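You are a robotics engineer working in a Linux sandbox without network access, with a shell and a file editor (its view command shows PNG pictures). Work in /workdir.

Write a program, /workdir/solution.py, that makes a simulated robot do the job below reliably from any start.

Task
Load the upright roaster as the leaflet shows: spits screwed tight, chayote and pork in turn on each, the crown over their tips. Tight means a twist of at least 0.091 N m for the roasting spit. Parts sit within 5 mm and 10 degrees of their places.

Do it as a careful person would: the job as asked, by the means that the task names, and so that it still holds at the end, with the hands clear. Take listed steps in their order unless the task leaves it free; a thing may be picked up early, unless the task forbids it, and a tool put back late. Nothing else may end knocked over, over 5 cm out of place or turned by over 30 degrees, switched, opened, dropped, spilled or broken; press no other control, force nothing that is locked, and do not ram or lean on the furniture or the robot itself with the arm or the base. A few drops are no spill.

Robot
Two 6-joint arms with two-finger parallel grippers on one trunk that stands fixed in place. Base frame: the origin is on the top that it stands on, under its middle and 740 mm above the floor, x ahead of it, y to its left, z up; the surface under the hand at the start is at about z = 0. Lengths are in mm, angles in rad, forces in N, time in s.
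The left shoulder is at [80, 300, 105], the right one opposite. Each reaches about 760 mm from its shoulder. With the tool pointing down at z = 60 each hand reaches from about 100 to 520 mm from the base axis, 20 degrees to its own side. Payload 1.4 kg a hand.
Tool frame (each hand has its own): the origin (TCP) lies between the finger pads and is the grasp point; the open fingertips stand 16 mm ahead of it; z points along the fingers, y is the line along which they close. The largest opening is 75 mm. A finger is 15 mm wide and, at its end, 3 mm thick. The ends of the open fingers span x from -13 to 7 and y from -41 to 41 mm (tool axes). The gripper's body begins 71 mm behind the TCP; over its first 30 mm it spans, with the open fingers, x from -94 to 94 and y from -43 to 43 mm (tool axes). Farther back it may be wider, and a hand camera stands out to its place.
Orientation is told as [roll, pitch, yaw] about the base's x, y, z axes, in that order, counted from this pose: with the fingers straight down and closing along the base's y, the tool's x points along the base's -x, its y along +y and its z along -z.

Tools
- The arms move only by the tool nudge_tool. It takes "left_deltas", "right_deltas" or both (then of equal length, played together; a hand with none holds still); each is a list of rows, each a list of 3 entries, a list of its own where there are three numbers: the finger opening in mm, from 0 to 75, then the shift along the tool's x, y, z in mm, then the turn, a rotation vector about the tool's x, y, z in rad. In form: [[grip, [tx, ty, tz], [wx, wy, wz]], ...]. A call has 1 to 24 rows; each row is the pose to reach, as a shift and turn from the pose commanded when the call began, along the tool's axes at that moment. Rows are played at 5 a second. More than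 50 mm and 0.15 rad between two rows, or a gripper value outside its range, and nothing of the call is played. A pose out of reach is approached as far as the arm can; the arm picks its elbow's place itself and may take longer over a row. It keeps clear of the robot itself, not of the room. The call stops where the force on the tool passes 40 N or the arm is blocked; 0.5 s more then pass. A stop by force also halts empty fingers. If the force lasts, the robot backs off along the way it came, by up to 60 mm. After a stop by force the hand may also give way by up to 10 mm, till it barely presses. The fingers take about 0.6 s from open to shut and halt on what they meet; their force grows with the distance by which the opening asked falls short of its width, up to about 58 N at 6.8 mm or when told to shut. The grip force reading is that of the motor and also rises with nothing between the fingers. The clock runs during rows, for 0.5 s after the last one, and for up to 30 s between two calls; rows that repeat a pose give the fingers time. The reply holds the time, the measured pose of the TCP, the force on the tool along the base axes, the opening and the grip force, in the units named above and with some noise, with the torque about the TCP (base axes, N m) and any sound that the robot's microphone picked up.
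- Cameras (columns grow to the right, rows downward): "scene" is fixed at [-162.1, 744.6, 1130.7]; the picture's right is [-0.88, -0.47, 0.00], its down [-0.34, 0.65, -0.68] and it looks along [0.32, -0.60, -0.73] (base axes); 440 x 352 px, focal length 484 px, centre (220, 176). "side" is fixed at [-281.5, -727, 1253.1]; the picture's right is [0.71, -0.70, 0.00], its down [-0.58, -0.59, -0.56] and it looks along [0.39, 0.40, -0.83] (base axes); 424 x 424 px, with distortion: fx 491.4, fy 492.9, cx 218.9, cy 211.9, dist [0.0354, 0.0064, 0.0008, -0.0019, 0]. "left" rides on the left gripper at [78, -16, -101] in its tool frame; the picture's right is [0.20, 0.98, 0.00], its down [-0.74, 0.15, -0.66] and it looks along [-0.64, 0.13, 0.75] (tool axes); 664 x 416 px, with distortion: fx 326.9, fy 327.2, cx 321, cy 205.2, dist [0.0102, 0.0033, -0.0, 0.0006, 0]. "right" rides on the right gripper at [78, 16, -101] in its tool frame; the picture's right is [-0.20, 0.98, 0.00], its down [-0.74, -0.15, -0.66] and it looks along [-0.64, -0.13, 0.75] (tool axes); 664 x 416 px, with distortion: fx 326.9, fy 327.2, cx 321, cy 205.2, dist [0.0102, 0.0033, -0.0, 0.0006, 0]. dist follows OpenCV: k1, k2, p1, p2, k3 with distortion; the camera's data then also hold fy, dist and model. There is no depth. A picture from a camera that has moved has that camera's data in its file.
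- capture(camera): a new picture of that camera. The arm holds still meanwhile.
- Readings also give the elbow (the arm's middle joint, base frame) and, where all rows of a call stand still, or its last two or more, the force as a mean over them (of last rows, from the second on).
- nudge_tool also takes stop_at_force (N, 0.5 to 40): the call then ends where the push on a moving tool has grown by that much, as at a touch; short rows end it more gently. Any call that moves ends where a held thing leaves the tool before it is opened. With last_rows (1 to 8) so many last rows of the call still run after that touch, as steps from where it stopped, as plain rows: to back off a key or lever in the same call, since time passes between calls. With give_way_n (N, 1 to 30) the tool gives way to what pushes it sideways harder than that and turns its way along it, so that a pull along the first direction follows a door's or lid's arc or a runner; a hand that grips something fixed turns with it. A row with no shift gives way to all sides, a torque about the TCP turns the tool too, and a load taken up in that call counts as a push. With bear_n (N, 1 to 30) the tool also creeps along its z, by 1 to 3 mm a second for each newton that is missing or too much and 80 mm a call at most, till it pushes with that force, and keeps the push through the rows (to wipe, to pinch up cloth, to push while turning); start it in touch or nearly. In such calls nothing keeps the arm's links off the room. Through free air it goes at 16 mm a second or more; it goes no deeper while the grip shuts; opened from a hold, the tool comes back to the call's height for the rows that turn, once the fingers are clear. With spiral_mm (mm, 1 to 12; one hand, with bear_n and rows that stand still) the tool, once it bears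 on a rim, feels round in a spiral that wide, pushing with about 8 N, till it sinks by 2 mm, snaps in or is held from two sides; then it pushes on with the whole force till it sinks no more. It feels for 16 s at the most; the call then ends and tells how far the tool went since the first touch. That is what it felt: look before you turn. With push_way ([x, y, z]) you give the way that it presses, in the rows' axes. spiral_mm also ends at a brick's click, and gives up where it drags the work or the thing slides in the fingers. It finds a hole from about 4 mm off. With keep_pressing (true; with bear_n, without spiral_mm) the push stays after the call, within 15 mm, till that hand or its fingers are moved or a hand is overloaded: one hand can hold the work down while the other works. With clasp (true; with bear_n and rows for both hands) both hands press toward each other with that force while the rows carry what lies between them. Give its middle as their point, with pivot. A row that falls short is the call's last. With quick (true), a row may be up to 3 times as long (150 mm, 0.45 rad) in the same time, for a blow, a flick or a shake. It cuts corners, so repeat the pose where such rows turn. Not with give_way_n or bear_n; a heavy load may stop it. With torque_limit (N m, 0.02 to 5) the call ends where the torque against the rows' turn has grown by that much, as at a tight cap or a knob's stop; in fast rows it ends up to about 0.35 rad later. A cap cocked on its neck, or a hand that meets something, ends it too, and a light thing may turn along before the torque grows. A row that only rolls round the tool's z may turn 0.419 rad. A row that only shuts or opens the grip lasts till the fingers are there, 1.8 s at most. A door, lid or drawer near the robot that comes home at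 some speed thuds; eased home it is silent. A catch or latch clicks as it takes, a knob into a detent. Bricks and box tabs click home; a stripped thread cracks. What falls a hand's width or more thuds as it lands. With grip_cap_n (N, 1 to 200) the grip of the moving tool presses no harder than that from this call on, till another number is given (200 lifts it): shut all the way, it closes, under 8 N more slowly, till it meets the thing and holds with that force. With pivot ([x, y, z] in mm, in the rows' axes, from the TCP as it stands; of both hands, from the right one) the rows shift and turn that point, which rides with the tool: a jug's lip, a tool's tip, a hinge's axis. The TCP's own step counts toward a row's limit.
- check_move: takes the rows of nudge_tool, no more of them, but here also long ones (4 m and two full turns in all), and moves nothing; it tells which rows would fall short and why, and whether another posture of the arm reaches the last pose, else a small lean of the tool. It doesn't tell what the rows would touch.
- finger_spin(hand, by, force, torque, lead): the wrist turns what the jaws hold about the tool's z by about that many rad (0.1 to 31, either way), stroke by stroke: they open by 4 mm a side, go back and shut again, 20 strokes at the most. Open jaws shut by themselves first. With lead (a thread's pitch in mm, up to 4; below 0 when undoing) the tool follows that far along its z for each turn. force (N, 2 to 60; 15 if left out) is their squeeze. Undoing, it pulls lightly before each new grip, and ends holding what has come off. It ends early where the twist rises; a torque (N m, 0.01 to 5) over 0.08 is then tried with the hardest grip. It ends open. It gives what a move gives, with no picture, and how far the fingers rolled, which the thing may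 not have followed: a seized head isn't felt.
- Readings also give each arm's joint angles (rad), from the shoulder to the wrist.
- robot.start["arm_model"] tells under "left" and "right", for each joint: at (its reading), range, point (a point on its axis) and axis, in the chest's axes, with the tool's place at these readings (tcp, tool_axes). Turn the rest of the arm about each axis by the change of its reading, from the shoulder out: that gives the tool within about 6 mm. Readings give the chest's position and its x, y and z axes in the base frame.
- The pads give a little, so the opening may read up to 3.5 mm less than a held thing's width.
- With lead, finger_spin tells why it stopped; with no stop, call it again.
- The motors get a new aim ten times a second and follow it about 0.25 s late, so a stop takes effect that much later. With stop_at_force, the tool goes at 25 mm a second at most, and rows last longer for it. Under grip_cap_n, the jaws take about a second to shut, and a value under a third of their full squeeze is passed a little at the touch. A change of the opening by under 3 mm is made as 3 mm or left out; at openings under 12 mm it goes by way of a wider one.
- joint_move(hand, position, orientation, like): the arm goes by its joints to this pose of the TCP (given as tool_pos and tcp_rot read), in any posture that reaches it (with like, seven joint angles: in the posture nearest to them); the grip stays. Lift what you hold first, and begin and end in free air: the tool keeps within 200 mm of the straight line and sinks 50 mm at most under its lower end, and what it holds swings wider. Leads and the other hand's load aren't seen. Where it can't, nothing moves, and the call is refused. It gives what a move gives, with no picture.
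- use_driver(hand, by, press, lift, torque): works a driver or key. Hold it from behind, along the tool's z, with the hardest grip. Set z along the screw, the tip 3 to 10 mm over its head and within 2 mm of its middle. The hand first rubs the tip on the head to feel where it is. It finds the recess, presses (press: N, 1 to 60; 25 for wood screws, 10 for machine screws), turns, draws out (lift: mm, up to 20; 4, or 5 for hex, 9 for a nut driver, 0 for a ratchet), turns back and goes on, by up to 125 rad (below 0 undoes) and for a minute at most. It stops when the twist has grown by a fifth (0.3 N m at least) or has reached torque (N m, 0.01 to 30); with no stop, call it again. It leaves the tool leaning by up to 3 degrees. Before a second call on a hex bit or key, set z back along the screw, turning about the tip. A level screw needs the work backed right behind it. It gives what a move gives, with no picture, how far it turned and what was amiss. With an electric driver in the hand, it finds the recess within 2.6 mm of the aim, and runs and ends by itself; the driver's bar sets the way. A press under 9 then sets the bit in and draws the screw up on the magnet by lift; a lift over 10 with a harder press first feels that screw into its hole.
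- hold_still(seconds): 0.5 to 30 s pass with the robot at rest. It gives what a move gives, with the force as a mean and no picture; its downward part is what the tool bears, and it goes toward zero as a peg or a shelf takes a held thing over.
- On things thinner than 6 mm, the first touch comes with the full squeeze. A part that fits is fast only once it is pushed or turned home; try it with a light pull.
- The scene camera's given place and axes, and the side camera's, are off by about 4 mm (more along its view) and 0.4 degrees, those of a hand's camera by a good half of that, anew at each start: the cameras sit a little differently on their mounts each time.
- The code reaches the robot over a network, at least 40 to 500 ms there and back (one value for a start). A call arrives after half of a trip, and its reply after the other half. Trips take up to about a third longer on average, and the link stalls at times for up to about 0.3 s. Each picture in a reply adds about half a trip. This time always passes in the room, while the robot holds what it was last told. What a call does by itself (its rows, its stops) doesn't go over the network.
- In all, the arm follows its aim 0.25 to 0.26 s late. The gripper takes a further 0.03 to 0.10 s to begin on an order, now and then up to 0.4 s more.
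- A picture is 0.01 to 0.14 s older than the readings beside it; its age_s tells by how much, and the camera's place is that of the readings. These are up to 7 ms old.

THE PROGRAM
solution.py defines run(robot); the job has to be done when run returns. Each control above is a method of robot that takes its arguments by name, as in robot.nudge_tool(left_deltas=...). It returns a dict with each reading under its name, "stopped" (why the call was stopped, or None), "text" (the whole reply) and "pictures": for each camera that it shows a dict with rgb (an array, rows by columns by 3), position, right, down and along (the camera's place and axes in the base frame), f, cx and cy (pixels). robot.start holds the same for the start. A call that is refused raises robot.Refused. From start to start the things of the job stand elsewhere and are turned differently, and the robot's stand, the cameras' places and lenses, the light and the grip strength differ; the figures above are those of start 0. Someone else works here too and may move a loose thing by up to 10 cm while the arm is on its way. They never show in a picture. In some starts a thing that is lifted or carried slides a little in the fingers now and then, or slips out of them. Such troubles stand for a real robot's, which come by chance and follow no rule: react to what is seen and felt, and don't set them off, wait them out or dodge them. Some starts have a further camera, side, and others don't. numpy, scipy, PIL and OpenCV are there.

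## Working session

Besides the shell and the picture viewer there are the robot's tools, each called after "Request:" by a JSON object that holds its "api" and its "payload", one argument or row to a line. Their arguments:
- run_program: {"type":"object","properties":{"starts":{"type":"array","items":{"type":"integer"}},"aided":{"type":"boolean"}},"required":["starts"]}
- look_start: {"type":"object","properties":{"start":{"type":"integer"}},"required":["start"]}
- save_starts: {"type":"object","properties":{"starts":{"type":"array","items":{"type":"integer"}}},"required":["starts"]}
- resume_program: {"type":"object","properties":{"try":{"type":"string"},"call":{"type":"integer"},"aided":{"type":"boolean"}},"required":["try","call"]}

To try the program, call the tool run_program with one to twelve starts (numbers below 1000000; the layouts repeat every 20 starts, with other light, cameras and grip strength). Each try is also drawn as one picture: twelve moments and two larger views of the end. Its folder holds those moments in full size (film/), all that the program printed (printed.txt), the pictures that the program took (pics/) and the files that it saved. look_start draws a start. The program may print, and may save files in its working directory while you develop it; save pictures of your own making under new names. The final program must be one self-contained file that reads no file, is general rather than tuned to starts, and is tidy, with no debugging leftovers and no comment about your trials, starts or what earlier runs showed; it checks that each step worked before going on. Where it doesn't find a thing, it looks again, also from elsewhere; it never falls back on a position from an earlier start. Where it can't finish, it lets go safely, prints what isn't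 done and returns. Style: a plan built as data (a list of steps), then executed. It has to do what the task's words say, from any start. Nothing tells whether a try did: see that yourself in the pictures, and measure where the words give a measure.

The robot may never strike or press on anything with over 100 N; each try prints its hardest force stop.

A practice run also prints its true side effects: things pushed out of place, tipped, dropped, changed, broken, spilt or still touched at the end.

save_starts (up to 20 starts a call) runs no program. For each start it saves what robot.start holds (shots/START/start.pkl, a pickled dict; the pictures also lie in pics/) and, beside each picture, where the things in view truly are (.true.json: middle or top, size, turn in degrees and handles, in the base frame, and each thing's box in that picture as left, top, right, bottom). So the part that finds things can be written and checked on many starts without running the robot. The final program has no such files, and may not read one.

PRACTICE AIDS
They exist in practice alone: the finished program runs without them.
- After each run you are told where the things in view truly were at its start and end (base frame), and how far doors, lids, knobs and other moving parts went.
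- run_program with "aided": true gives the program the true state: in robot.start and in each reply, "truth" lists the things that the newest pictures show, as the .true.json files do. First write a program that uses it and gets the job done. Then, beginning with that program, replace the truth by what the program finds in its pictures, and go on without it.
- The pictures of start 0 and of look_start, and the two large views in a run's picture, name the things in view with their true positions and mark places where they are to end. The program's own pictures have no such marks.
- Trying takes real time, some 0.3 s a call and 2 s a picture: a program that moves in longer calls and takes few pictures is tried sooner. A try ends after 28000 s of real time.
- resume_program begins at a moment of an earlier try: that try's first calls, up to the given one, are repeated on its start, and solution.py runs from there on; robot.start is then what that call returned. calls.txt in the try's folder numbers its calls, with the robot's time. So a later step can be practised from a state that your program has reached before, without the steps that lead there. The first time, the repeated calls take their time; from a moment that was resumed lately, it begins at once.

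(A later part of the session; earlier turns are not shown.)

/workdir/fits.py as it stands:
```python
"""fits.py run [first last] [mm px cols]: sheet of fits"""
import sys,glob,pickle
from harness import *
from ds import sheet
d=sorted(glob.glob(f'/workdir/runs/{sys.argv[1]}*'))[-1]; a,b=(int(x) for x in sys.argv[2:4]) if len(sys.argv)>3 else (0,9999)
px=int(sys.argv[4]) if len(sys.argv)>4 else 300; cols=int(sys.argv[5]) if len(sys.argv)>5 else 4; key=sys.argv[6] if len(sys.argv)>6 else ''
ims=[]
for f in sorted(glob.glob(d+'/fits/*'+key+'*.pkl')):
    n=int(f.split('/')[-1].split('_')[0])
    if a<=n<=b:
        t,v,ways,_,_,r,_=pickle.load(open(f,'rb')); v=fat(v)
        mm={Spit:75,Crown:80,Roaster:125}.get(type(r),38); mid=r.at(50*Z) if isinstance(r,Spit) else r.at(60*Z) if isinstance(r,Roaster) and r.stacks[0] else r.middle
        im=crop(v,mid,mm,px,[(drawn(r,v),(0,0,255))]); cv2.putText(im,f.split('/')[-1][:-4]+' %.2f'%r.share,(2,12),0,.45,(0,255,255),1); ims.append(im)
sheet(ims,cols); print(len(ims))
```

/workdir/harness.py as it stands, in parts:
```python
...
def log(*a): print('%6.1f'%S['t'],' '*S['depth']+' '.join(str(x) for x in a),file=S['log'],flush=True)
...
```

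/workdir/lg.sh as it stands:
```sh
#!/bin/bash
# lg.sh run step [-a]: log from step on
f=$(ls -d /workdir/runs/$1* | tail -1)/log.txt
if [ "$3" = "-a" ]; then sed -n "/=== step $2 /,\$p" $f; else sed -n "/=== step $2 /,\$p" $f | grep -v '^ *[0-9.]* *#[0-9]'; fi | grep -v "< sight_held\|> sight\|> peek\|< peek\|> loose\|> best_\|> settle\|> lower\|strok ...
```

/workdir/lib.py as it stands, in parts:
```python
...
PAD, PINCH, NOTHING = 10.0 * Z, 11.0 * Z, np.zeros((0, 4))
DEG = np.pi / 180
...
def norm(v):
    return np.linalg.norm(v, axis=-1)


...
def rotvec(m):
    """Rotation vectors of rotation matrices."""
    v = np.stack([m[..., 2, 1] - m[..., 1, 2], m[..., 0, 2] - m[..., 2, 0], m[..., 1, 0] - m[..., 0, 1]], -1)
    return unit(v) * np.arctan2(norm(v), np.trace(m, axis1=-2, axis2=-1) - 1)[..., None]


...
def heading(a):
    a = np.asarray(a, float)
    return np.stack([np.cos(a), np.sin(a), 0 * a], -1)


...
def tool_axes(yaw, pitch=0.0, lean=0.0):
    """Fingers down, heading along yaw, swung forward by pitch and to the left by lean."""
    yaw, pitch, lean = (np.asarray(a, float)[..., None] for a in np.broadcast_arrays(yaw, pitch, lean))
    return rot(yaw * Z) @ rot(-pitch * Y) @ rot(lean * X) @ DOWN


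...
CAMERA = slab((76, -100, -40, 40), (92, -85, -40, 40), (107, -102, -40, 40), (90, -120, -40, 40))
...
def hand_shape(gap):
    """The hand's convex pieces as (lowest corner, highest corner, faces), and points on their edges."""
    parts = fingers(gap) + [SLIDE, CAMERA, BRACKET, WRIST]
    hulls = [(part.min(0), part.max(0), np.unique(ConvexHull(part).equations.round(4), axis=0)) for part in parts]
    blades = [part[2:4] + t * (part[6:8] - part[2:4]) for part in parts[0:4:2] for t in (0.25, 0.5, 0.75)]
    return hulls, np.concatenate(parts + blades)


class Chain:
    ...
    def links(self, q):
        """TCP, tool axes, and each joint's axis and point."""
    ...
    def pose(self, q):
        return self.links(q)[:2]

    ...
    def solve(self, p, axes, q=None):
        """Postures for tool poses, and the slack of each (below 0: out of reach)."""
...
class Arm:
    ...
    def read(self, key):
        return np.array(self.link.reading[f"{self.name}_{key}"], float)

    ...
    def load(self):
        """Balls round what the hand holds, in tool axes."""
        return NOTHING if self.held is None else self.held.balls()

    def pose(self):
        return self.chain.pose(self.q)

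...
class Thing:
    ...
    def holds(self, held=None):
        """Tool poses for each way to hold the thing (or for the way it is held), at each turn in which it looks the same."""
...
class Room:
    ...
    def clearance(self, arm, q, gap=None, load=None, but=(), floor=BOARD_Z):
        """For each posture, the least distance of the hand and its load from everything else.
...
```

```bash
cd /workdir; W=150 ./lg.sh 044_start41 1 -a | sed -n '/> line_up/,/write_off/p' | head -48; python3 fits.py 044_start41 120 150 260 5
```

```text
 215.5 > line_up left 0 31 20.00 [[1.50,0.50,3],[1,2,0]]
 218.9 #126 l 14 p [398.7 4.5 141.1] F [2.5 -0.5 0.8] Tz 0.02 gap 5.7 56.5 
 218.9 fit 127_005_spit spit@[408.1 10. 45.1] tilt8 yaw-50 moved [-0.8 1. 1.9] turn [-0.2 -0.3 0.] share 0.51 vs truth [0.4 -1.2 0.6] tilt7 yaw138
 218.9 fit 127_006_roast roast@[351.3 15.6 0.] tilt0 yaw0 moved [0.3 -0.8 0.] turn [0. 0. 0.3] share 0.69 vs truth [2.3 -2.4 0.] tilt0 yaw-90
 221.0 #128 l 6 p [395.3 -5.2 123.4] F [-1.7 2.6 -2.4] Tz -0.02 gap 5.7 57.0 
 222.0 #129 l 2 p [396.9 -3.1 122.8] F [0.6 -1.4 1.] Tz 0.02 gap 5.7 57.2 
 222.0 < settle [-0.3 1.2 0.2]
 223.1 #130 l 15 {'s': 4} p [395.9 -2.5 120.7] F [3. -3.3 0.8] Tz 0.02 gap 5.7 56.4 STOP 3 (left hand): touch
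 223.8 #131 joint l p [396.1 -2.9 120.8] F [2.4 -1.2 0.8] Tz 0.02 gap 5.7 57.2 
 223.8 < lower 6.32
 224.8 #132 l 2 p [395.6 -1.9 128.4] F [-4.6 3.2 -4.1] Tz -0.02 gap 5.7 56.8 
 224.8 > line_up left 0 31 18.00 [[1.50,0.50,0],[1,2,0]]
 226.5 #133 l 5 p [399.3 4.2 141.4] F [3.2 -3.3 0.6] Tz 0.02 gap 5.7 57.4 
 226.5 fit 134_007_spit spit@[412. 8.3 39.4] tilt8 yaw-50 moved [3.1 -1.5 0.4] turn [-0.4 -1. 0.] share 0.44 vs truth [4.7 -2. -5.2] tilt7 yaw139
 226.5 fit 134_008_roast roast@[352.7 15.9 0.] tilt0 yaw0 moved [1.5 0.3 0.] turn [0. 0. 0.2] share 0.67 vs truth [3.7 -2.1 0.] tilt0 yaw-90
 228.3 #135 l 5 p [402.3 4.1 123.7] F [-4.9 3.7 -1.8] Tz 0.03 gap 5.7 56.9 
 228.3 < settle [-0.4 0.2 -0.8]
 229.6 #136 l 15 {'s': 4} p [401.8 3.3 119.4] F [2.5 -2.4 0.7] Tz 0.03 gap 5.7 56.5 STOP 3 (left hand): touch
 230.3 #137 joint l p [401.6 3.8 118.5] F [-2.9 2.7 -2.5] Tz 0.01 gap 5.7 56.8 
 230.3 < lower 10.13
 247.7 #138 l 3 {'bear_n': 8, 'spiral_mm': 5, 'push_way': [0.14090949083310475, 0.0035140811707265363, 0.9900162456377575]} p [395.3 4. 114.] F [3.1 -
 248.5 #139 joint l p [396.1 4.3 115.] F [1.9 -0.4 2.1] Tz 0.01 gap 5.7 56.9 
 248.5 > mount left 0
 249.7 #140 l 2 p [394.1 4.7 113.2] F [2.9 -2.3 0.6] Tz -0.01 gap 19.8 0.0 
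 249.7 > withdraw left
 251.5 #141 l 6 p [394.5 7.1 152.6] F [-3.3 3. -2.5] Tz -0.02 gap 19.8 0.1 
 251.5 === step 2 screw spit 1 tight call 141
 251.5 > screw_tight 0
 251.5 > wind spit@[404.7 16.2 9.] tilt0 yaw0 1300 6.70
 251.5 < best_hold [left,spit@[404.7 16.2 9.] tilt0 yaw0,[5,32]]
 251.5 > take_hold left spit@[404.7 16.2 9.] tilt0 yaw0 [5,32]
 253.3 #142 l 4 p [402.4 7.4 152.9] F [3.7 -3.6 2.1] Tz 0.05 gap 75.0 0.1 
 253.3 fit 143_009_spit spit@[408.3 21.1 9.] tilt0 yaw0 moved [3.6 4.9 0.] turn [0. 0. 0.] share 0.00 
 253.3 < sight TROUBLE the spit is not where it was
 253.3 < take_hold TROUBLE the spit is not where it was
 253.3 < wind TROUBLE the spit is not where it was
 253.3 > write_off 0
 362.8 > line_up left 0 31 20.00 [[1.50,0.50,3],[1,2,0]]
 366.5 #208 l 15 p [399.6 4.9 136.7] F [3.1 -2.1 1.2] Tz -0.01 gap 5.7 57.0 
 366.5 fit 209_014_spit spit@[409.2 9.8 43.3] tilt7 yaw-51 moved [-0.3 1. 2.] turn [0.2 -0.1 0.] share 0.47 vs truth [2. -0.6 0.8] tilt7 yaw-113
 366.5 fit 209_015_roast roast@[352.3 16. 0.] tilt0 yaw1 moved [1. -0.4 0.] turn [0. 0. 0.8] share 0.57 vs truth [3.3 -2. 0.] tilt0 yaw-90
 368.5 #210 l 6 p [396.5 -1.4 120.8] F [-3.7 3.2 -2.4] Tz -0.02 gap 5.7 57.6 
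 368.5 < settle [-0.2 0.9 0.5]
 369.7 #211 l 15 {'s': 4} p [396.1 -2.1 116.2] F [3.3 -1.9 0.] Tz -0.01 gap 5.7 56.6 STOP 3 (left hand): touch
 370.5 #212 joint l p [396.2 -2.1 115.3] F [-1.5 1.6 -2.1] Tz 0.04 gap 5.7 56.6 
 370.5 < lower 3.17
 371.5 #213 l 2 p [396.1 -1.4 124.5] F [-3.3 3.6 -3.] Tz 0.00 gap 5.7 56.7 
 371.5 > line_up left 0 31 18.00 [[1.50,0.50,0],[1,2,0]]
5
```

View /workdir/v/a.png

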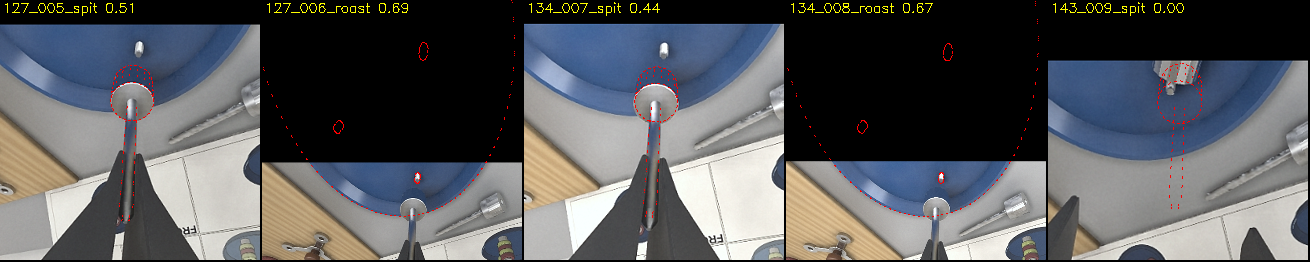

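```bash
cd /workdir; W=170 ./lg.sh 044_start42 15 -a | head -40 | cut -c1-170; python3 - <<'E'
import pickle,glob
from harness import *
for f in sorted(glob.glob('runs/044_start42/ck_*.pkl'))[-8:]:
    i,job,T=pickle.load(open(f,'rb'))
    print(f[-8:],i,[ (t['name'][:5],np.round(t['centre'])[:2].tolist()) for t in T if 'chay' in t['name'] and t['centre'][2]<30])
E
```

```text
2122.6 === step 15 put a chayote round on spit 3 (layer 3) call 930
2122.6 > slip_on Chayote 2
2122.6 > fetch Chayote 2
2122.6 < best_hold [left,chayo@[187.2 258.6 13.8] tilt20 yaw1,[1,4]]
2122.6 > take_hold left chayo@[187.2 258.6 13.8] tilt20 yaw1 [1,4]
2127.3 #931 l 16 p [200.6 266.2 59.8] F [-1.5 -0.3 0.] Tz 0.02 gap 74.9 0.0 STOP 15 (left hand): the arm was blocked (arm near the robot's body)
2128.4 #932 joint l p [200.6 266.7 59.6] F [0.2 -0.4 0.1] Tz 0.02 gap 74.9 0.1 {'stops so far': 1}
2128.4 < take_hold TROUBLE the left hand was stopped: STOP 15 (left hand): the arm was blocked (arm near the robot's body)
2128.4 < fetch TROUBLE the left hand was stopped: STOP 15 (left hand): the arm was blocked (arm near the robot's body)
2128.4 < slip_on TROUBLE the left hand was stopped: STOP 15 (left hand): the arm was blocked (arm near the robot's body)
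2128.4 > recover
2129.7 #933 l 2 p [200.6 266.7 59.6] F [-1. 1. 0.6] Tz 0.01 gap 74.9 0.0 {'stops so far': 1}
2131.7 #934 l 6 p [200.1 265.9 99.6] F [-0.9 0.6 -1.7] Tz -0.03 gap 74.9 0.1 {'stops so far': 1}
2131.7 > look_round [187.2 258.6 0.]
2134.5 #935 l 8 p [243.3 239.3 172.9] F [-0.7 0.1 -1.5] Tz -0.03 gap 74.9 0.0 {'stops so far': 1}
2137.4 #937 l 7 p [265.6 281. 180.] F [-1. -0.1 -2.] Tz -0.03 gap 74.9 0.2 {'stops so far': 1}
2141.6 #939 l 14 p [210.7 179.3 180.4] F [-0.1 0.5 -1.4] Tz 0.01 gap 74.9 0.1 {'stops so far': 1}
2144.0 #941 l 5 p [252. 166. 178.4] F [-1.4 0.8 -2.1] Tz -0.01 gap 74.9 0.1 {'stops so far': 1}
2146.7 #943 l 6 p [191.9 124. 151.8] F [1.5 -0.2 0.4] Tz -0.03 gap 74.9 0.0 {'stops so far': 1}
2146.7 > restock [view936,view938,view940] [187.2 258.6 0.] 130.00
2146.7 stock chayo@[133.9 318. 8.5] tilt0 yaw-0 share 0.65 vs truth [0.9 1. -0.5] tilt0 yaw65
2146.7 > slip_on Chayote 2
2146.7 > fetch Chayote 2
2146.7 > bring_closer [chayo@[133.9 318. 8.5] tilt0 yaw-0] {right,left}
2146.7 < bring_closer TROUBLE no hand can fetch a chayote round
2146.7 < fetch TROUBLE no hand can fetch a chayote round
2146.7 < slip_on TROUBLE no hand can fetch a chayote round
2146.7 > recover
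2146.7 > slip_on Chayote 2
2146.7 > fetch Chayote 2
2146.7 > bring_closer [chayo@[133.9 318. 8.5] tilt0 yaw-0] {right,left}
2146.7 < bring_closer TROUBLE no hand can fetch a chayote round
2146.7 < fetch TROUBLE no hand can fetch a chayote round
2146.7 < slip_on TROUBLE no hand can fetch a chayote round
2146.7 > recover
0754.pkl 8 [('chayo', [238.0, 475.0]), ('chayo', [253.0, 351.0]), ('chayo', [165.0, 412.0]), ('chayo', [258.0, 273.0]), ('chayo', [188.0, 258.0])]
0785.pkl 9 [('chayo', [253.0, 351.0]), ('chayo', [165.0, 412.0]), ('chayo', [258.0, 273.0]), ('chayo', [188.0, 258.0])]
0805.pkl 10 [('chayo', [253.0, 351.0]), ('chayo', [165.0, 412.0]), ('chayo', [188.0, 258.0])]
0836.pkl 11 [('chayo', [253.0, 351.0]), ('chayo', [165.0, 412.0]), ('chayo', [188.0, 258.0])]
0862.pkl 12 [('chayo', [253.0, 351.0]), ('chayo', [165.0, 412.0]), ('chayo', [188.0, 258.0])]
0882.pkl 13 [('chayo', [253.0, 351.0]), ('chayo', [165.0, 412.0]), ('chayo', [188.0, 258.0])]
0903.pkl 14 [('chayo', [165.0, 412.0]), ('chayo', [188.0, 258.0])]
0930.pkl 15 [('chayo', [188.0, 258.0])]
```

```bash
cd /workdir; W=150 ./lg.sh 044_start42 1 -a | sed -n '/> lay_down/,/> recover/p' | head -24; ls runs/044_start42 | head -30 | tr '\n' ' '; ls runs/044_start42/pics | wc -l
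```

```text
 231.7 > lay_down left spit@[190. 14.7 0.] tilt0 yaw0
 237.6 #113 l 20 p [193.1 25.9 129.4] F [2.3 -2. 0.7] Tz 0.04 gap 5.9 0.0 
 237.6 fit 114_003_spit spit@[189.2 17.4 22.6] tilt0 yaw-119 moved [-0.5 -1.3 0.2] turn [-0.5 0.2 0.] share 0.01 
 239.5 #115 l 2 p [194.3 24.2 130.3] F [-0.9 -0.9 -0.1] Tz 0.04 gap 5.9 0.1 
 239.5 < settle [0.8 0.4 -1.1]
 241.4 #116 l 4 {'s': 8} p [192.6 24. 111.9] F [0.3 0.1 1.8] Tz 0.00 gap 5.9 0.0 
 245.1 #117 l 14 {'s': 4} p [194. 24.1 96.2] F [0.8 0.2 1.] Tz -0.01 gap 5.9 0.0 
 246.6 #118 l 2 p [194.2 23.9 95.5] F [-2. 1.7 -1.9] Tz 0.03 gap 24.2 0.0 
 249.1 #119 l 8 p [195.5 24. 144.6] F [-2.5 1.4 -1.] Tz 0.02 gap 24.2 0.1 
 249.1 < let_go spit@[190.5 15.9 -10.3] tilt0 yaw-120
 249.1 < best_hold [left,spit@[190.5 15.9 0.] tilt0 yaw0,[5,30]]
 249.1 > take_hold left spit@[190.5 15.9 0.] tilt0 yaw0 [5,30]
 252.8 #120 l 12 p [189. 23. 140.3] F [0.4 -1. 0.2] Tz -0.08 gap 74.9 0.1 
 252.8 fit 121_004_spit spit@[191.2 15.7 0.] tilt0 yaw0 moved [0.6 -0.3 0.] turn [0. 0. 0.] share 0.00 
 252.8 < sight TROUBLE the spit is not where it was
 252.8 < take_hold TROUBLE the spit is not where it was
 252.8 < fetch TROUBLE the spit is not where it was
 252.8 < set_spit TROUBLE the spit is not where it was
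 252.8 > recover
 337.3 > lay_down left spit@[190. 14.7 0.] tilt0 yaw0
 337.3 < lay_down TROUBLE the left hand doesn't reach there
 337.3 < put_aside TROUBLE the left hand doesn't reach there
 337.3 < stand_up TROUBLE the left hand doesn't reach there
 337.3 < fetch TROUBLE the left hand doesn't reach there
calls.txt ck_0000.pkl ck_0095.pkl ck_0248.pkl ck_0314.pkl ck_0437.pkl ck_0502.pkl ck_0672.pkl ck_0731.pkl ck_0754.pkl ck_0785.pkl ck_0805.pkl ck_0836.pkl ck_0862.pkl ck_0882.pkl ck_0903.pkl ck_0930.pkl film film.png fits log.txt pics printed.txt solution.py stock_0095.pkl stock_0134.pkl stock_0181.pkl stock_0333.pkl stock_0385.pkl stock_0559.pkl 396
```

```bash
cd /workdir; W=150 ./lg.sh 044_start42 1 -a | sed -n '/> reach_rod/,/> lay_down/p' | head -28; ls runs/044_start42/pics | tail -8; sed -n 930,933p runs/044_start42/calls.txt | cut -c1-300
```

```text
 179.8 > reach_rod left spit@[367.6 272.2 26.4] tilt96 yaw-22 38
 204.7 #96 r 18 p [192.6 -492.2 150.2] F [-1. 0.8 -1.] Tz -0.06 gap 74.9 0.1 
 208.5 #97 l 14 p [427.7 222.8 62.] F [-3.1 1.2 -0.7] Tz 0.00 gap 74.9 0.1 
 208.5 fit 098_001_spit spit@[365.8 274. 26.4] tilt96 yaw-22 moved [-1.8 1.8 0.] turn [-0. -0. 0.1] share 0.60 
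 210.7 #99 l 4 p [449.8 239.6 52.4] F [4.2 -0.4 -0.1] Tz 0.02 gap 20.7 0.0 
 212.2 #100 l 3 p [451. 237.7 52.9] F [-3.7 2.2 -0.3] Tz 0.07 gap 20.7 0.1 
 213.5 #101 l 2 p [453.9 238. 52.3] F [-2.7 0.6 0.3] Tz 0.00 gap 20.7 0.0 
 213.5 < settle [0.6 0.4 -1.9]
 215.5 #102 l 5 {'s': 8} p [454.4 237.2 33.5] F [-1.7 -0.5 0.8] Tz 0.01 gap 20.7 0.0 
 217.0 #103 l 13 {'s': 4} p [454.8 237.4 32.] F [0.1 0.5 0.4] Tz -0.01 gap 20.7 0.0 STOP 3 (left hand): touch
 218.1 #104 joint l p [454.7 237.4 32.] F [-0.2 0. 0.] Tz 0.01 gap 20.7 0.0 
 218.1 < lower 7.73
 219.4 #105 l 2 p [454.7 237.6 32.5] F [2. -0.5 -0.3] Tz 0.01 gap 20.7 0.1 
 219.4 > pinch left
 221.5 #106 l 5 p [454.9 237.6 32.7] F [2.2 -0.1 -0.3] Tz 0.00 gap 7.0 0.0 
 222.8 #107 l 2 p [454.9 237.6 32.7] F [2.4 -1.4 -1.4] Tz 0.01 gap 7.0 0.0 
 224.2 #108 l 2 p [454.9 237.7 32.9] F [2.9 -1.3 0.1] Tz 0.00 gap 16.0 0.1 
 226.1 #109 l 5 p [454.9 237.7 33.] F [2.3 -0.8 0.7] Tz -0.03 gap 6.6 2.9 
 227.4 #110 l 2 p [454.9 237.7 33.1] F [1.8 -0.5 -0.4] Tz -0.01 gap 6.6 2.7 
 231.7 #111 l 17 p [400.1 260.7 141.9] F [-0.4 -1.4 -1.6] Tz 0.06 gap 5.9 0.0 
 231.7 fit 112_002_spit spit@[359.3 277.9 48.5] tilt28 yaw-22 moved [1.6 0.5 0.6] turn [0.4 -0.7 -0.3] share 0.24 
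 231.7 > put_aside left {right,left}
 231.7 < best_hold [left,spit@[190. 14.7 0.] tilt0 yaw0,[5,30]]
 231.7 > lay_down left spit@[190. 14.7 0.] tilt0 yaw0
 276.9 > reach_rod left spit@[321. 315.4 25.1] tilt96 yaw22 31
 288.5 #135 l 24 p [390.8 291.1 83.6] F [-4. -0.4 -0.2] Tz -0.01 gap 74.9 0.1 
 290.4 #136 l 5 p [398.5 321.6 64.4] F [-1.9 0. -0.4] Tz -0.02 gap 74.9 0.0 
 290.4 fit 137_005_spit spit@[323.3 318.4 25.1] tilt96 yaw21 moved [2.2 3. 0.] turn [-0. -0. -0.6] share 0.41 vs truth [4.3 2.3 -0.8] tilt97 yaw81
981_left.json
981_left.png
987_left.json
987_left.png
991_left.json
991_left.png
996_left.json
996_left.png
930 2123.0 s capture
931 2127.3 s nudge_tool
932 2128.4 s joint_move
933 2129.7 s nudge_tool
```

```bash
cd /workdir; ls runs/044_start42/film; python3 -c "
import cv2,glob,numpy as np
fs=sorted(glob.glob('runs/044_start42/pics/*_left.png'))[-5:]
ims=[cv2.resize(cv2.imread(f),None,fx=.66,fy=.66,interpolation=cv2.INTER_AREA) for f in fs]
ims.append(np.zeros_like(ims[0]))
cv2.imwrite('v/a.png',np.vstack([np.hstack(ims[:3]),np.hstack(ims[3:])]))"
```

```text
00_0s.png
01_53s.png
02_106s.png
03_171s.png
04_306s.png
05_485s.png
06_792s.png
07_977s.png
08_1210s.png
09_1449s.png
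10_1787s.png
11_2147s.png
```

View /workdir/v/a.png

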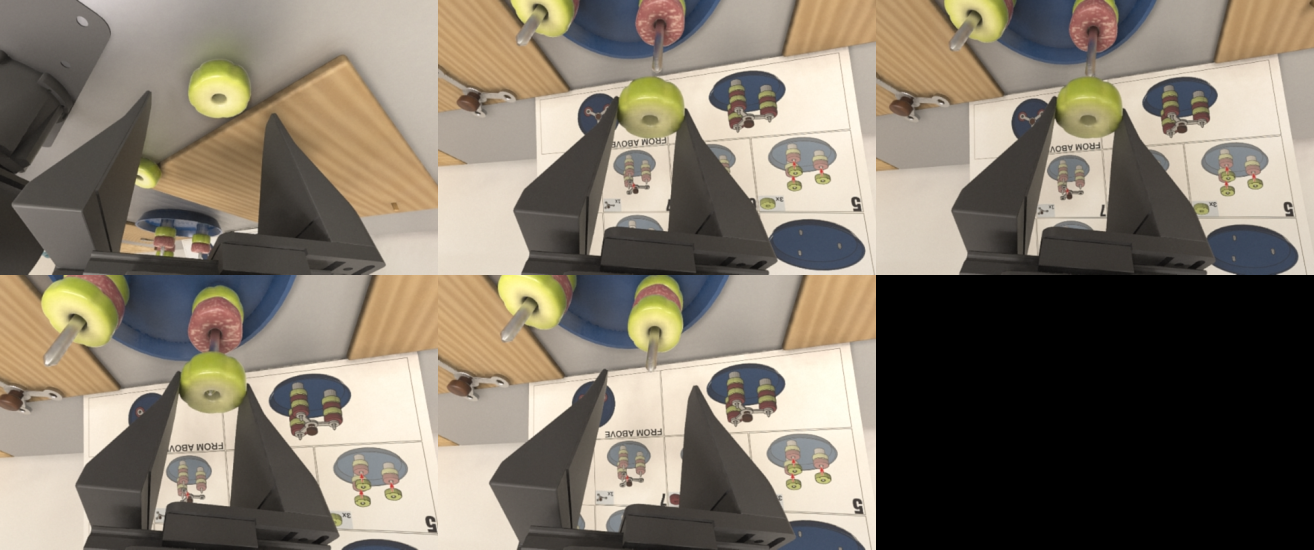

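```bash
cd /workdir; python3 -c "
import cv2,glob,numpy as np
fs=sorted(glob.glob('runs/044_start42/pics/*_left.png'),key=lambda f:int(f.split('/')[-1].split('_')[0]))[-5:]
ims=[cv2.resize(cv2.imread(f),None,fx=.66,fy=.66,interpolation=cv2.INTER_AREA) for f in fs]
ims.append(cv2.resize(cv2.imread('runs/044_start42/film/11_2147s.png'),ims[0].shape[1::-1]))
cv2.imwrite('v/a.png',np.vstack([np.hstack(ims[:3]),np.hstack(ims[3:])]))"
```

```text
(no output)
```

View /workdir/v/a.png

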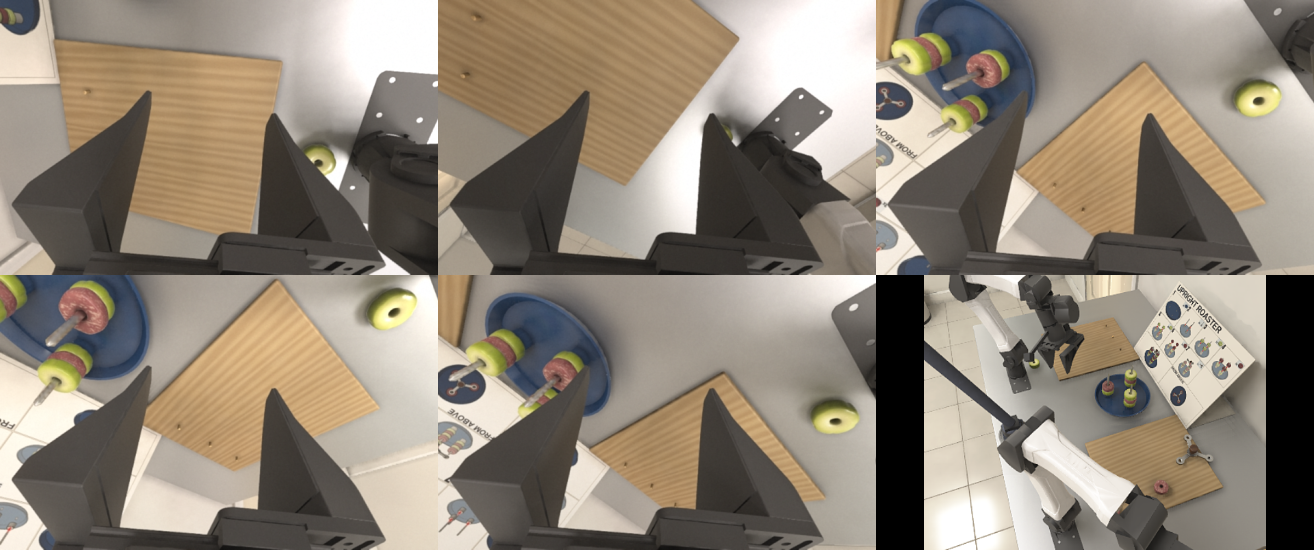

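```bash
cd /workdir; for s in 40 41 42 44; do echo "$s: $(ls -l --time-style=+%H:%M runs/044_start$s/ck_* runs/044_start$s/log.txt | awk '{printf "%s ",$6}')"; done; free -m | head -2; W=150 ./lg.sh 044_start40 13 | grep -v "^ *[0-9.]* <" | sed -n 5,22p; W=150 ./lg.sh 044_start41 3 | grep stock; python3 fits.py 044_start41 305 340 300 4
```

```text
40: 21:14 21:16 21:18 21:19 21:22 21:24 21:26 21:28 21:28 21:28 21:29 21:29 21:30 21:30 21:33 
41: 21:14 21:15 21:17 21:20 21:22 
42: 21:14 21:16 21:20 21:22 21:24 21:26 21:31 21:33 21:33 21:34 21:35 21:36 21:36 21:37 21:38 21:39 21:39 
44: 21:14 21:16 21:17 21:19 21:20 
               total        used        free      shared  buff/cache   available
Mem:            3984         322        3635          13         253        3662
1444.5 fit 678_067_chayo chayo@[189.9 219.4 14.3] tilt16 yaw-0 moved [4. 1.4 0.] turn [0. 0. 0.] share 0.47 vs truth [4.9 4.4 0.3] tilt18 yaw36
1454.8 > grasp right chayo@[189.9 219.4 14.3] tilt16 yaw-0
1459.4 > line_up right 0 22 66.00
1463.1 > recover
1466.3 > follow_roaster
1466.3 > spot_foot
1486.2 > look_round [387.5 -95.4 0.]
1502.4 > restock [view703,view705,view707] [387.5 -95.4 0.] 130.00
1502.4 > slip_on Chayote 0
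1502.4 > fetch Chayote 0
1502.4 > take_hold left chayo@[230.9 292.6 17.8] tilt20 yaw-0 [11,6]
1512.5 fit 714_068_chayo chayo@[229.8 292.8 17.8] tilt20 yaw-0 moved [-1.1 0.1 0.] turn [0. 0. 0.] share 0.70 vs truth [0.8 3.8 1.8] tilt22 yaw98
1515.5 OFF left [4.8 -0.9 -1.3] dq [0.1 0.7 -0.1 -1.2 -0.2 0.] q [-0.2 -22.1 137.7 63.3 102.2 93.8] slack 0.15
1516.6 OFF left [5.5 1.7 -0.8] dq [0.1 0.5 -0.1 -1.1 0.7 1.] q [-0.4 -22.4 137.9 63.3 102. 93.6] slack 0.15
1517.7 OFF left [5.7 1. -1.9] dq [0.1 0.7 0.1 -1.4 0.4 1.] q [-0.3 -22.4 137.9 63.3 101.8 93.6] slack 0.15
1521.5 > grasp left chayo@[229.8 292.8 17.8] tilt20 yaw-0
1526.1 OFF left [5. 1.7 -2.8] dq [-0.2 0.3 0.5 -1.7 0.3 0.5] q [-1.1 -22.2 138.3 62.1 101.9 93.] slack 0.16
1526.1 > line_up left 0 15 66.00
 594.4 > restock [view304,view306,view308] [490.1 61.7 0.] 130.00
 594.4 stock spit@[502.4 37. 0.] tilt0 yaw0 share 0.36 
 611.2 > restock [view314,view316,view318] [502.4 37. 0.] 130.00
 690.0 > restock [view320,view322,view324] [352.8 15.6 0.] 620
 690.0 stock chayo@[170.5 299.5 8.5] tilt0 yaw0 share 0.64 vs truth [0.5 -0.5 -0.5] tilt0 yaw-70
 690.0 stock chayo@[176.3 209.4 8.5] tilt0 yaw-0 share 0.62 vs truth [0.3 -1.6 -0.5] tilt0 yaw-95
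 690.0 stock chayo@[243.8 178.5 18.5] tilt0 yaw0 share 0.53 vs truth [-0.2 -0.5 -0.5] tilt0 yaw-91
 690.0 stock pork @[231. -177.4 18.5] tilt0 yaw-0 share 0.53 vs truth [2. -3.4 -0.5] tilt0 yaw-92
 690.0 stock pork @[426.3 -386.6 18.5] tilt0 yaw0 share 0.52 vs truth [2.3 -3.6 -0.5] tilt0 yaw-67
 690.0 stock pork @[217.9 -368.9 18.5] tilt0 yaw-0 share 0.51 vs truth [0.9 -7.9 -0.5] tilt0 yaw-7
 690.0 stock chayo@[162.8 407.1 8.5] tilt0 yaw-0 share 0.51 vs truth [2.8 6.1 -0.5] tilt0 yaw60
 690.0 stock chayo@[329. 383.3 18.5] tilt0 yaw0 share 0.49 vs truth [5. 3.3 -0.5] tilt0 yaw-90
 690.0 stock pork @[331.3 -315.7 18.5] tilt0 yaw0 share 0.49 vs truth [2.3 -6.7 -0.5] tilt0 yaw8
 690.0 stock pork @[157.8 -419.2 8.5] tilt0 yaw-0 share 0.48 vs truth [1.8 -4.2 -0.5] tilt0 yaw172
 690.0 stock chayo@[278.6 298.9 18.5] tilt0 yaw-0 share 0.47 vs truth [3.6 1.9 -0.5] tilt0 yaw-115
 690.0 stock pork @[326.2 -376.6 18.5] tilt0 yaw0 share 0.42 vs truth [2.2 -6.6 -0.5] tilt0 yaw-90
 690.0 stock crown@[445.1 -241.6 10.] tilt0 yaw114 share 0.41 vs truth [-9.9 -1.6 0.] tilt0 yaw-96
 690.0 stock spit@[501.9 37.4 0.] tilt0 yaw0 share 0.33 
 690.0 < restock None
 728.6 > restock [view377,view379,view381] [501.9 37.4 0.] 130.00
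1
```

View /workdir/v/a.png

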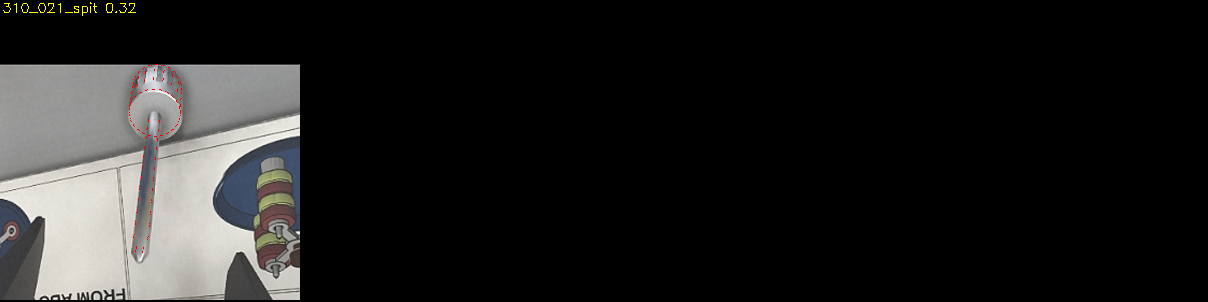

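```bash
cd /workdir; cat t41.py; ls runs/044_start41/stock*; cat > t50.py <<'E'
from harness import *
i,job,T=pickle.load(open('runs/044_start42/ck_0930.pkl','rb'))
arm=job.arms[0]; room=job.room
import glob
fs=sorted(glob.glob('runs/044_start42/pics/*_left.json'),key=lambda f:int(f.split('/')[-1].split('_')[0]))
print(open('runs/044_start42/calls.txt').read().split('\n')[930])
th=[t for t in room.things if isinstance(t,Chayote)][0]
p,axes=(a[1,4] for a in th.holds())
print(p,axes)
for d in (0,14,28):
    q,s=arm.chain.solve(p+28*Z+d*X,axes); print(q/DEG,s,room.clearance(arm,q,75),room.clearance(arm,q,54))
    P,A,ja,jo=arm.chain.links(q); print(jo, 'cam',P+CAMERA@A.T)
E
python3 t50.py | head -40
```

```text
import pickle,sys,time
from ds import *
from harness import fat,desc
for f in sys.argv[1:]:
    views,a,r,truth=pickle.load(open(f,'rb'))
    views=[fat(v) for v in views]; t=time.time()
    R=take_stock(views,*a); print(f,len(views),'%.0fs'%(time.time()-t),[desc(x)+' %.2f'%x.share for x in R if isinstance(x,Spit)],[(t['centre'],t['tilt']) for t in truth if 'spit' in t['name']])
runs/044_start41/stock_0092.pkl
runs/044_start41/stock_0166.pkl
runs/044_start41/stock_0308.pkl
runs/044_start41/stock_0318.pkl
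runs/044_start41/stock_0369.pkl
runs/044_start41/stock_0381.pkl
931 2127.3 s nudge_tool
[185.7 262.4  23. ] [[-0.6 -0.8  0.2]
 [-0.8  0.5 -0.4]
 [ 0.2 -0.3 -0.9]]
[-25.1 -25.9 148.1  60.3  66.5  33.5] 0.07167856096679145 [11.4] [10.2]
[[ 57.4 300.4  65.5]
 [ 75.2 308.5 106.6]
 [-29.9 257.9 343.5]
 [187.4 360.3 266.8]
 [221.3 376.6 191.8]
 [190.9 346.5 160.5]] cam [[159.6 220.8 173.3]
 [ 95.  259.6 146.5]
 [152.7 202.5 163.3]
 [ 88.1 241.3 136.5]
 [141.6 197.1 182.3]
 [ 77.  235.9 155.5]
 [148.6 217.3 194.8]
 [ 84.  256.1 168. ]]
[-22.9 -22.7 146.3  57.8  66.4  35.9] 0.10360765744788779 [7.9] [5.3]
[[ 57.4 300.4  65.5]
 [ 75.5 307.8 106.6]
 [-18.9 266.5 349.7]
 [200.3 359.7 266.8]
 [235.9 375.3 192.4]
 [204.9 346.5 160.5]] cam [[173.6 220.8 173.3]
 [109.  259.6 146.5]
 [166.7 202.5 163.3]
 [102.1 241.3 136.5]
 [155.6 197.1 182.3]
 [ 91.  235.9 155.5]
 [162.6 217.3 194.8]
 [ 98.  256.1 168. ]]
[-21.  -19.5 144.4  55.7  66.4  38. ] 0.13601250406743318 [3.] [2.7]
[[ 57.4 300.4  65.5]
 [ 75.7 307.2 106.6]
 [ -6.9 273.8 355.2]
 [213.3 359.3 266.8]
 [250.4 374.1 193. ]
 [218.9 346.5 160.5]] cam [[187.6 220.8 173.3]
 [123.  259.6 146.5]
```

```bash
cd /workdir
cat > x_self.py <<'E'
from lib import *
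import pickle
def main(job,log,S):
    arm=job.arms[0]; rb=job.link.robot.r; room=job.room
    ch=np.random.default_rng(1); out=[]
    n=6000
    r=ch.uniform(50,230,n); b=ch.uniform(-50,50,n)*DEG
    p=arm.chain.base*[1,1,0]+r[:,None]*heading(b)+np.outer(ch.uniform(20,130,n),Z)
    axes=tool_axes(b+ch.uniform(-130,130,n)*DEG,ch.uniform(-35,35,n)*DEG,ch.uniform(-30,30,n)*DEG)
    q,s=arm.chain.solve(p,axes); ok=s>-0.1
    ok&=((q>arm.chain.range[:,0]+.03)&(q<arm.chain.range[:,1]-.03)).all(1)
    q,p,axes=q[ok],p[ok],axes[ok]
    c=room.clearance(arm,q,75,NOTHING,floor=-200.0)
    idx=np.nonzero((c>-25)&(c<39))[0][:500]
    p0,a0=arm.nominal.pose(arm.q)
    for k,i in enumerate(idx):
        mid=p[i]+ (260-r[ok][i]).clip(60)*heading(b[ok][i])+40*Z
        rows=[[75.0,((x-p0)@a0).tolist(),rotvec(a0.T@axes[i]).tolist()] for x in (mid,p[i])]
        try: o=rb.check_move(left_deltas=rows); t=o['text']
        except Exception as e: t='EXC %s'%e
        out.append((q[i],c[i],t))
        if k<6: log(c[i],t[:500])
    pickle.dump((job.arms[0].nominal,out),open('self.pkl','wb'))
E
echo '{"script":"x_self"}' > cfg.json; cat stub.py; cmp stub.py solution.py; python3 t41.py runs/044_start41/stock_0166.pkl runs/044_start41/stock_0369.pkl
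```

```text
import sys
sys.path.insert(0,'/workdir')
from harness import run
runs/044_start41/stock_0166.pkl 4 3s ['spit@[394.5  24.7  21.2] tilt90 yaw139 0.46', 'spit@[477.  101.4  14.4] tilt96 yaw-72 0.32'] [([349.0, 63.0, 23.0], 89), ([387.0, 407.0, 20.0], 97)]
runs/044_start41/stock_0369.pkl 23 17s ['spit@[501.9  37.4   0. ] tilt0 yaw0 0.33'] [([353.0, 63.0, 22.0], 89), ([407.0, 14.0, 64.0], 0)]
```

Request:
{"api": "run_program", "payload": {
  "starts": [0]
}}

```text
start 0: the program ran to its end; ended at 83 s after 500 calls; force stops 0; side effects: none; picture: runs/045_start0/film.png
truly, at the start (base frame, mm): roaster foot middle [337.0, -151.0, 11.0], turned -86.0 degrees; chayote round middle [229.0, 289.0, 16.0], turned 97.0 degrees; pork round middle [230.0, -384.0, 19.0], turned -176.0 degrees; chayote round middle [292.0, 259.0, 19.0], turned -178.0 degrees; pork round middle [348.0, -377.0, 19.0], turned -114.0 degrees; chayote round middle [185.0, 215.0, 15.0], turned 36.0 degrees; pork round middle [296.0, -528.0, 19.0], turned 178.0 degrees; chayote round middle [289.0, 1.0, 19.0], turned -79.0 degrees; pork round middle [324.0, -440.0, 19.0], turned -90.0 degrees; chayote round middle [214.0, -7.0, 16.0], turned -135.0 degrees; pork round middle [174.0, -543.0, 9.0], turned 22.0 degrees; chayote round middle [150.0, 80.0, 9.0], turned 163.0 degrees; pork round middle [355.0, -530.0, 19.0], turned 178.0 degrees; roaster crown middle [474.0, -480.0, 25.0], turned -126.0 degrees; roasting spit middle [357.0, 283.0, 14.0], turned -21.0 degrees; roasting spit middle [495.0, 244.0, 19.0], turned 88.0 degrees
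truly, at the end (base frame, mm): roaster foot middle [337.0, -151.0, 11.0], turned -86.0 degrees; chayote round middle [229.0, 289.0, 16.0], turned 97.0 degrees; pork round middle [230.0, -384.0, 19.0], turned -176.0 degrees; chayote round middle [292.0, 259.0, 19.0], turned -178.0 degrees; pork round middle [348.0, -377.0, 19.0], turned -114.0 degrees; chayote round middle [185.0, 215.0, 15.0], turned 36.0 degrees; pork round middle [296.0, -528.0, 19.0], turned 178.0 degrees; chayote round middle [289.0, 1.0, 19.0], turned -79.0 degrees; pork round middle [324.0, -440.0, 19.0], turned -90.0 degrees; chayote round middle [214.0, -7.0, 16.0], turned -135.0 degrees; pork round middle [174.0, -543.0, 9.0], turned 22.0 degrees; chayote round middle [150.0, 80.0, 9.0], turned 163.0 degrees; pork round middle [355.0, -530.0, 19.0], turned 178.0 degrees; roaster crown middle [474.0, -480.0, 25.0], turned -126.0 degrees; roasting spit middle [357.0, 283.0, 14.0], turned -21.0 degrees; roasting spit middle [495.0, 244.0, 19.0], turned 88.0 degrees
```

```bash
cd /workdir; head -c 1800 runs/045_start0/log.txt; python3 - <<'E'
import pickle,re,collections
from lib import *
ch,out=pickle.load(open('runs/045_start0/self.pkl','rb'))
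print(collections.Counter(re.sub(r'[-0-9.]+','N',t)[:200] for q,c,t in out).most_common(6))
E
```

```text
   0.0 21.498533043665958 every row is in reach
   0.0 -12.559949261337124 left hand would fall short: row 2 (row 2: the arm would meet the robot's body; short by 46.0 mm and 0.0 rad; no clear posture reaches the last pose from here; it does with the tool turned by [-0.157, 0.419, -0.279] rad about the base axes)
   0.0 28.46974411894388 left hand would fall short: row 1 (row 1: joint 4 at its end (1 is at the shoulder); short by 13.0 mm and 0.244 rad; another posture of the arm reaches the last pose)
   0.0 21.567244800667723 every row is in reach
   0.0 10.045722919454995 every row is in reach
   0.0 9.166304507934932 every row is in reach
[('every row is in reach', 215), ("left hand would fall short: row N (row N: the arm would meet the robot's body; short by N mm and N rad; no clear posture reaches the last pose from here; it does with the tool turned by [N, N, N] rad ", 118), ("left hand would fall short: row N (row N: the arm would meet the robot's body; short by N mm and N rad; no clear posture reaches the last pose from here)", 76), ('left hand would fall short: row N (row N: joint N at its end (N is at the shoulder); short by N mm and N rad; another posture of the arm reaches the last pose)', 37), ('left hand would fall short: row N, N (row N: joint N at its end (N is at the shoulder); short by N mm and N rad; another posture of the arm reaches the last pose)', 26), ('left hand would fall short: row N, N (row N: joint N at its end (N is at the shoulder); short by N mm and N rad; no clear posture reaches the last pose from here)', 17)]
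```

```bash
cd /workdir; cat > t51.py <<'E'
import pickle,re,collections
from lib import *
np.set_printoptions(precision=1,suppress=True,linewidth=200)
ch,out=pickle.load(open('runs/045_start0/self.pkl','rb'))
D=[(q,c,'body' in t) for q,c,t in out if 'every' in t or ('row 2' in t and 'row 1' not in t and 'body' in t)]
q=np.array([d[0] for d in D]); c=np.array([d[1] for d in D]); bad=np.array([d[2] for d in D])
for lo in range(-25,40,5): m=(c>=lo)&(c<lo+5); print(lo,m.sum(),bad[m].sum(),end=' | ')
print()
p,axes,ja,jo=ch.links(q)
hulls,points=hand_shape(75)
def dist(pts,hs):
    local=(pts-p[:,None])@axes
    out=[]
    for low,high,faces in hs:
        box=norm(np.maximum(0,np.maximum(low-local,local-high)))
        ins=(local@faces[:,:3].T+faces[:,3]).max(-1)
        out.append(np.where(ins>0,np.maximum(ins,box),ins))
    return np.min(out,0)
base=ch.base*[1,1,0]
P=np.concatenate([np.broadcast_to(base+np.outer([20,60,100],Z),(len(q),3,3)),jo[:,1,None]+(jo[:,2]-jo[:,1])[:,None]*np.linspace(0,1,8)[:,None]],1)
d=dist(P,hulls)
print('least distance among free:',d[~bad].min(0)); print('2nd..',np.sort(d[~bad],0)[3])
R=d[~bad].min(0)
m=(d-R).min(1)
print('blocked though outside:',np.sort(m[bad])[::-1][:40])
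for nm,h in zip(['f1','f2','f3','f4','slide','cam','brack','wrist'],hulls):
    print(nm,dist(P,[h])[~bad].min(0))
for i in np.nonzero(bad&(m>4))[0][:12]: print(q[i]/DEG,m[i],np.argmin(d[i]-R),[round(float((dist(P,[h])[i]-R).min())) for h in hulls])
E
python3 t51.py
```

```text
-25 38 36 | -20 43 37 | -15 33 30 | -10 25 19 | -5 30 19 | 0 26 14 | 5 39 19 | 10 35 11 | 15 28 7 | 20 43 1 | 25 15 1 | 30 31 0 | 35 23 0 | 
least distance among free: [ 56.1  35.3  26.1  17.3  15.5  15.3  20.9  36.1  62.7  89.1 122.7]
2nd.. [ 63.8  50.4  29.9  23.4  19.5  24.2  30.5  49.1  82.8 119.6 152.4]
blocked though outside: [34.5 30.1 29.4 28.2 26.9 26.2 25.8 23.9 23.7 23.6 23.6 23.5 23.4 23.2 23.2 23.  22.6 21.9 21.6 21.3 21.2 20.4 20.3 20.2 20.1 19.7 18.8 17.8 17.5 17.3 16.9 16.4 16.4 16.4 15.9 15.9 14.7 13.6 13.5
 12.7]
f1 [ 61.3  69.5  61.7  48.9  57.5  82.1 114.1 148.8 184.7 221.2 258.1]
f2 [ 64.1  58.8  61.7  42.1  42.2  62.8  86.3 116.3 148.9 182.2 217. ]
f3 [ 67.9  62.7  64.9  46.5  69.   91.9 120.6 153.3 187.9 223.5 259.7]
f4 [ 74.6  63.5  54.1  36.8  49.3  56.6  76.7 106.8 140.6 176.  212.3]
slide [ 86.   74.3  65.1  46.3  52.5  57.7  75.4  99.8 128.8 161.9 195.8]
cam [ 56.1  35.3  26.1  17.3  15.5  15.3  20.9  36.1  62.7  89.1 122.7]
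brack [ 88.2  60.4  44.9  35.7  34.6  37.1  43.7  62.6  88.1 118.5 149.4]
wrist [132.  101.9  79.7  60.   77.2  88.5  97.8 119.  140.7 165.4 194.1]
[ 52.7 -34.5 150.9  51.8  84.1 -46.2] 28.212540416176765 0 [41, 28, 107, 106, 40, 34, 50, 65]
[ -9.4 -21.7 140.4  80.4  67.3 -74.7] 4.781339286017083 3 [5, 5, 46, 59, 20, 55, 60, 79]
[-44.8 -27.4 147.3  37.3  74.2  -8.9] 23.372728369127522 3 [130, 121, 133, 124, 113, 23, 36, 76]
[-64.4 -38.2 138.5  84.1  68.8  29.3] 8.644784114139668 10 [104, 104, 22, 10, 27, 9, 36, 80]
[ 38.9 -20.5 144.5  70.4 117.1 100.4] 15.926239459605213 0 [96, 99, 16, 20, 43, 76, 76, 81]
[-75.1 -38.6 149.6  58.7  74.6  38.1] 21.624774119344693 0 [112, 112, 35, 22, 30, 41, 53, 62]
[-20.4 -19.7 144.5  64.9  75.8 -77.5] 13.455156178891514 0 [13, 20, 93, 97, 44, 79, 77, 83]
[-80.1 -49.5 147.9  67.4  74.5  71.3] 19.707142925745664 3 [127, 121, 47, 20, 36, 110, 71, 73]
[ 39.3 -34.4 150.8  68.4 105.9  32.8] 5.027929911692329 4 [17, 20, 6, 10, 16, 5, 7, 54]
[-52.6 -28.2 145.3  69.6  72.4  79.8] 23.20807682312904 3 [105, 105, 29, 23, 39, 129, 85, 82]
[-17.7 -36.  137.3  84.5 107.6  61.9] 7.5602657873244645 3 [51, 66, 8, 8, 25, 51, 59, 80]
[ 31.1 -43.1 151.2  59.8  84.1 -49.1] 7.381121329393984 0 [19, 7, 89, 89, 18, 33, 39, 53]
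```

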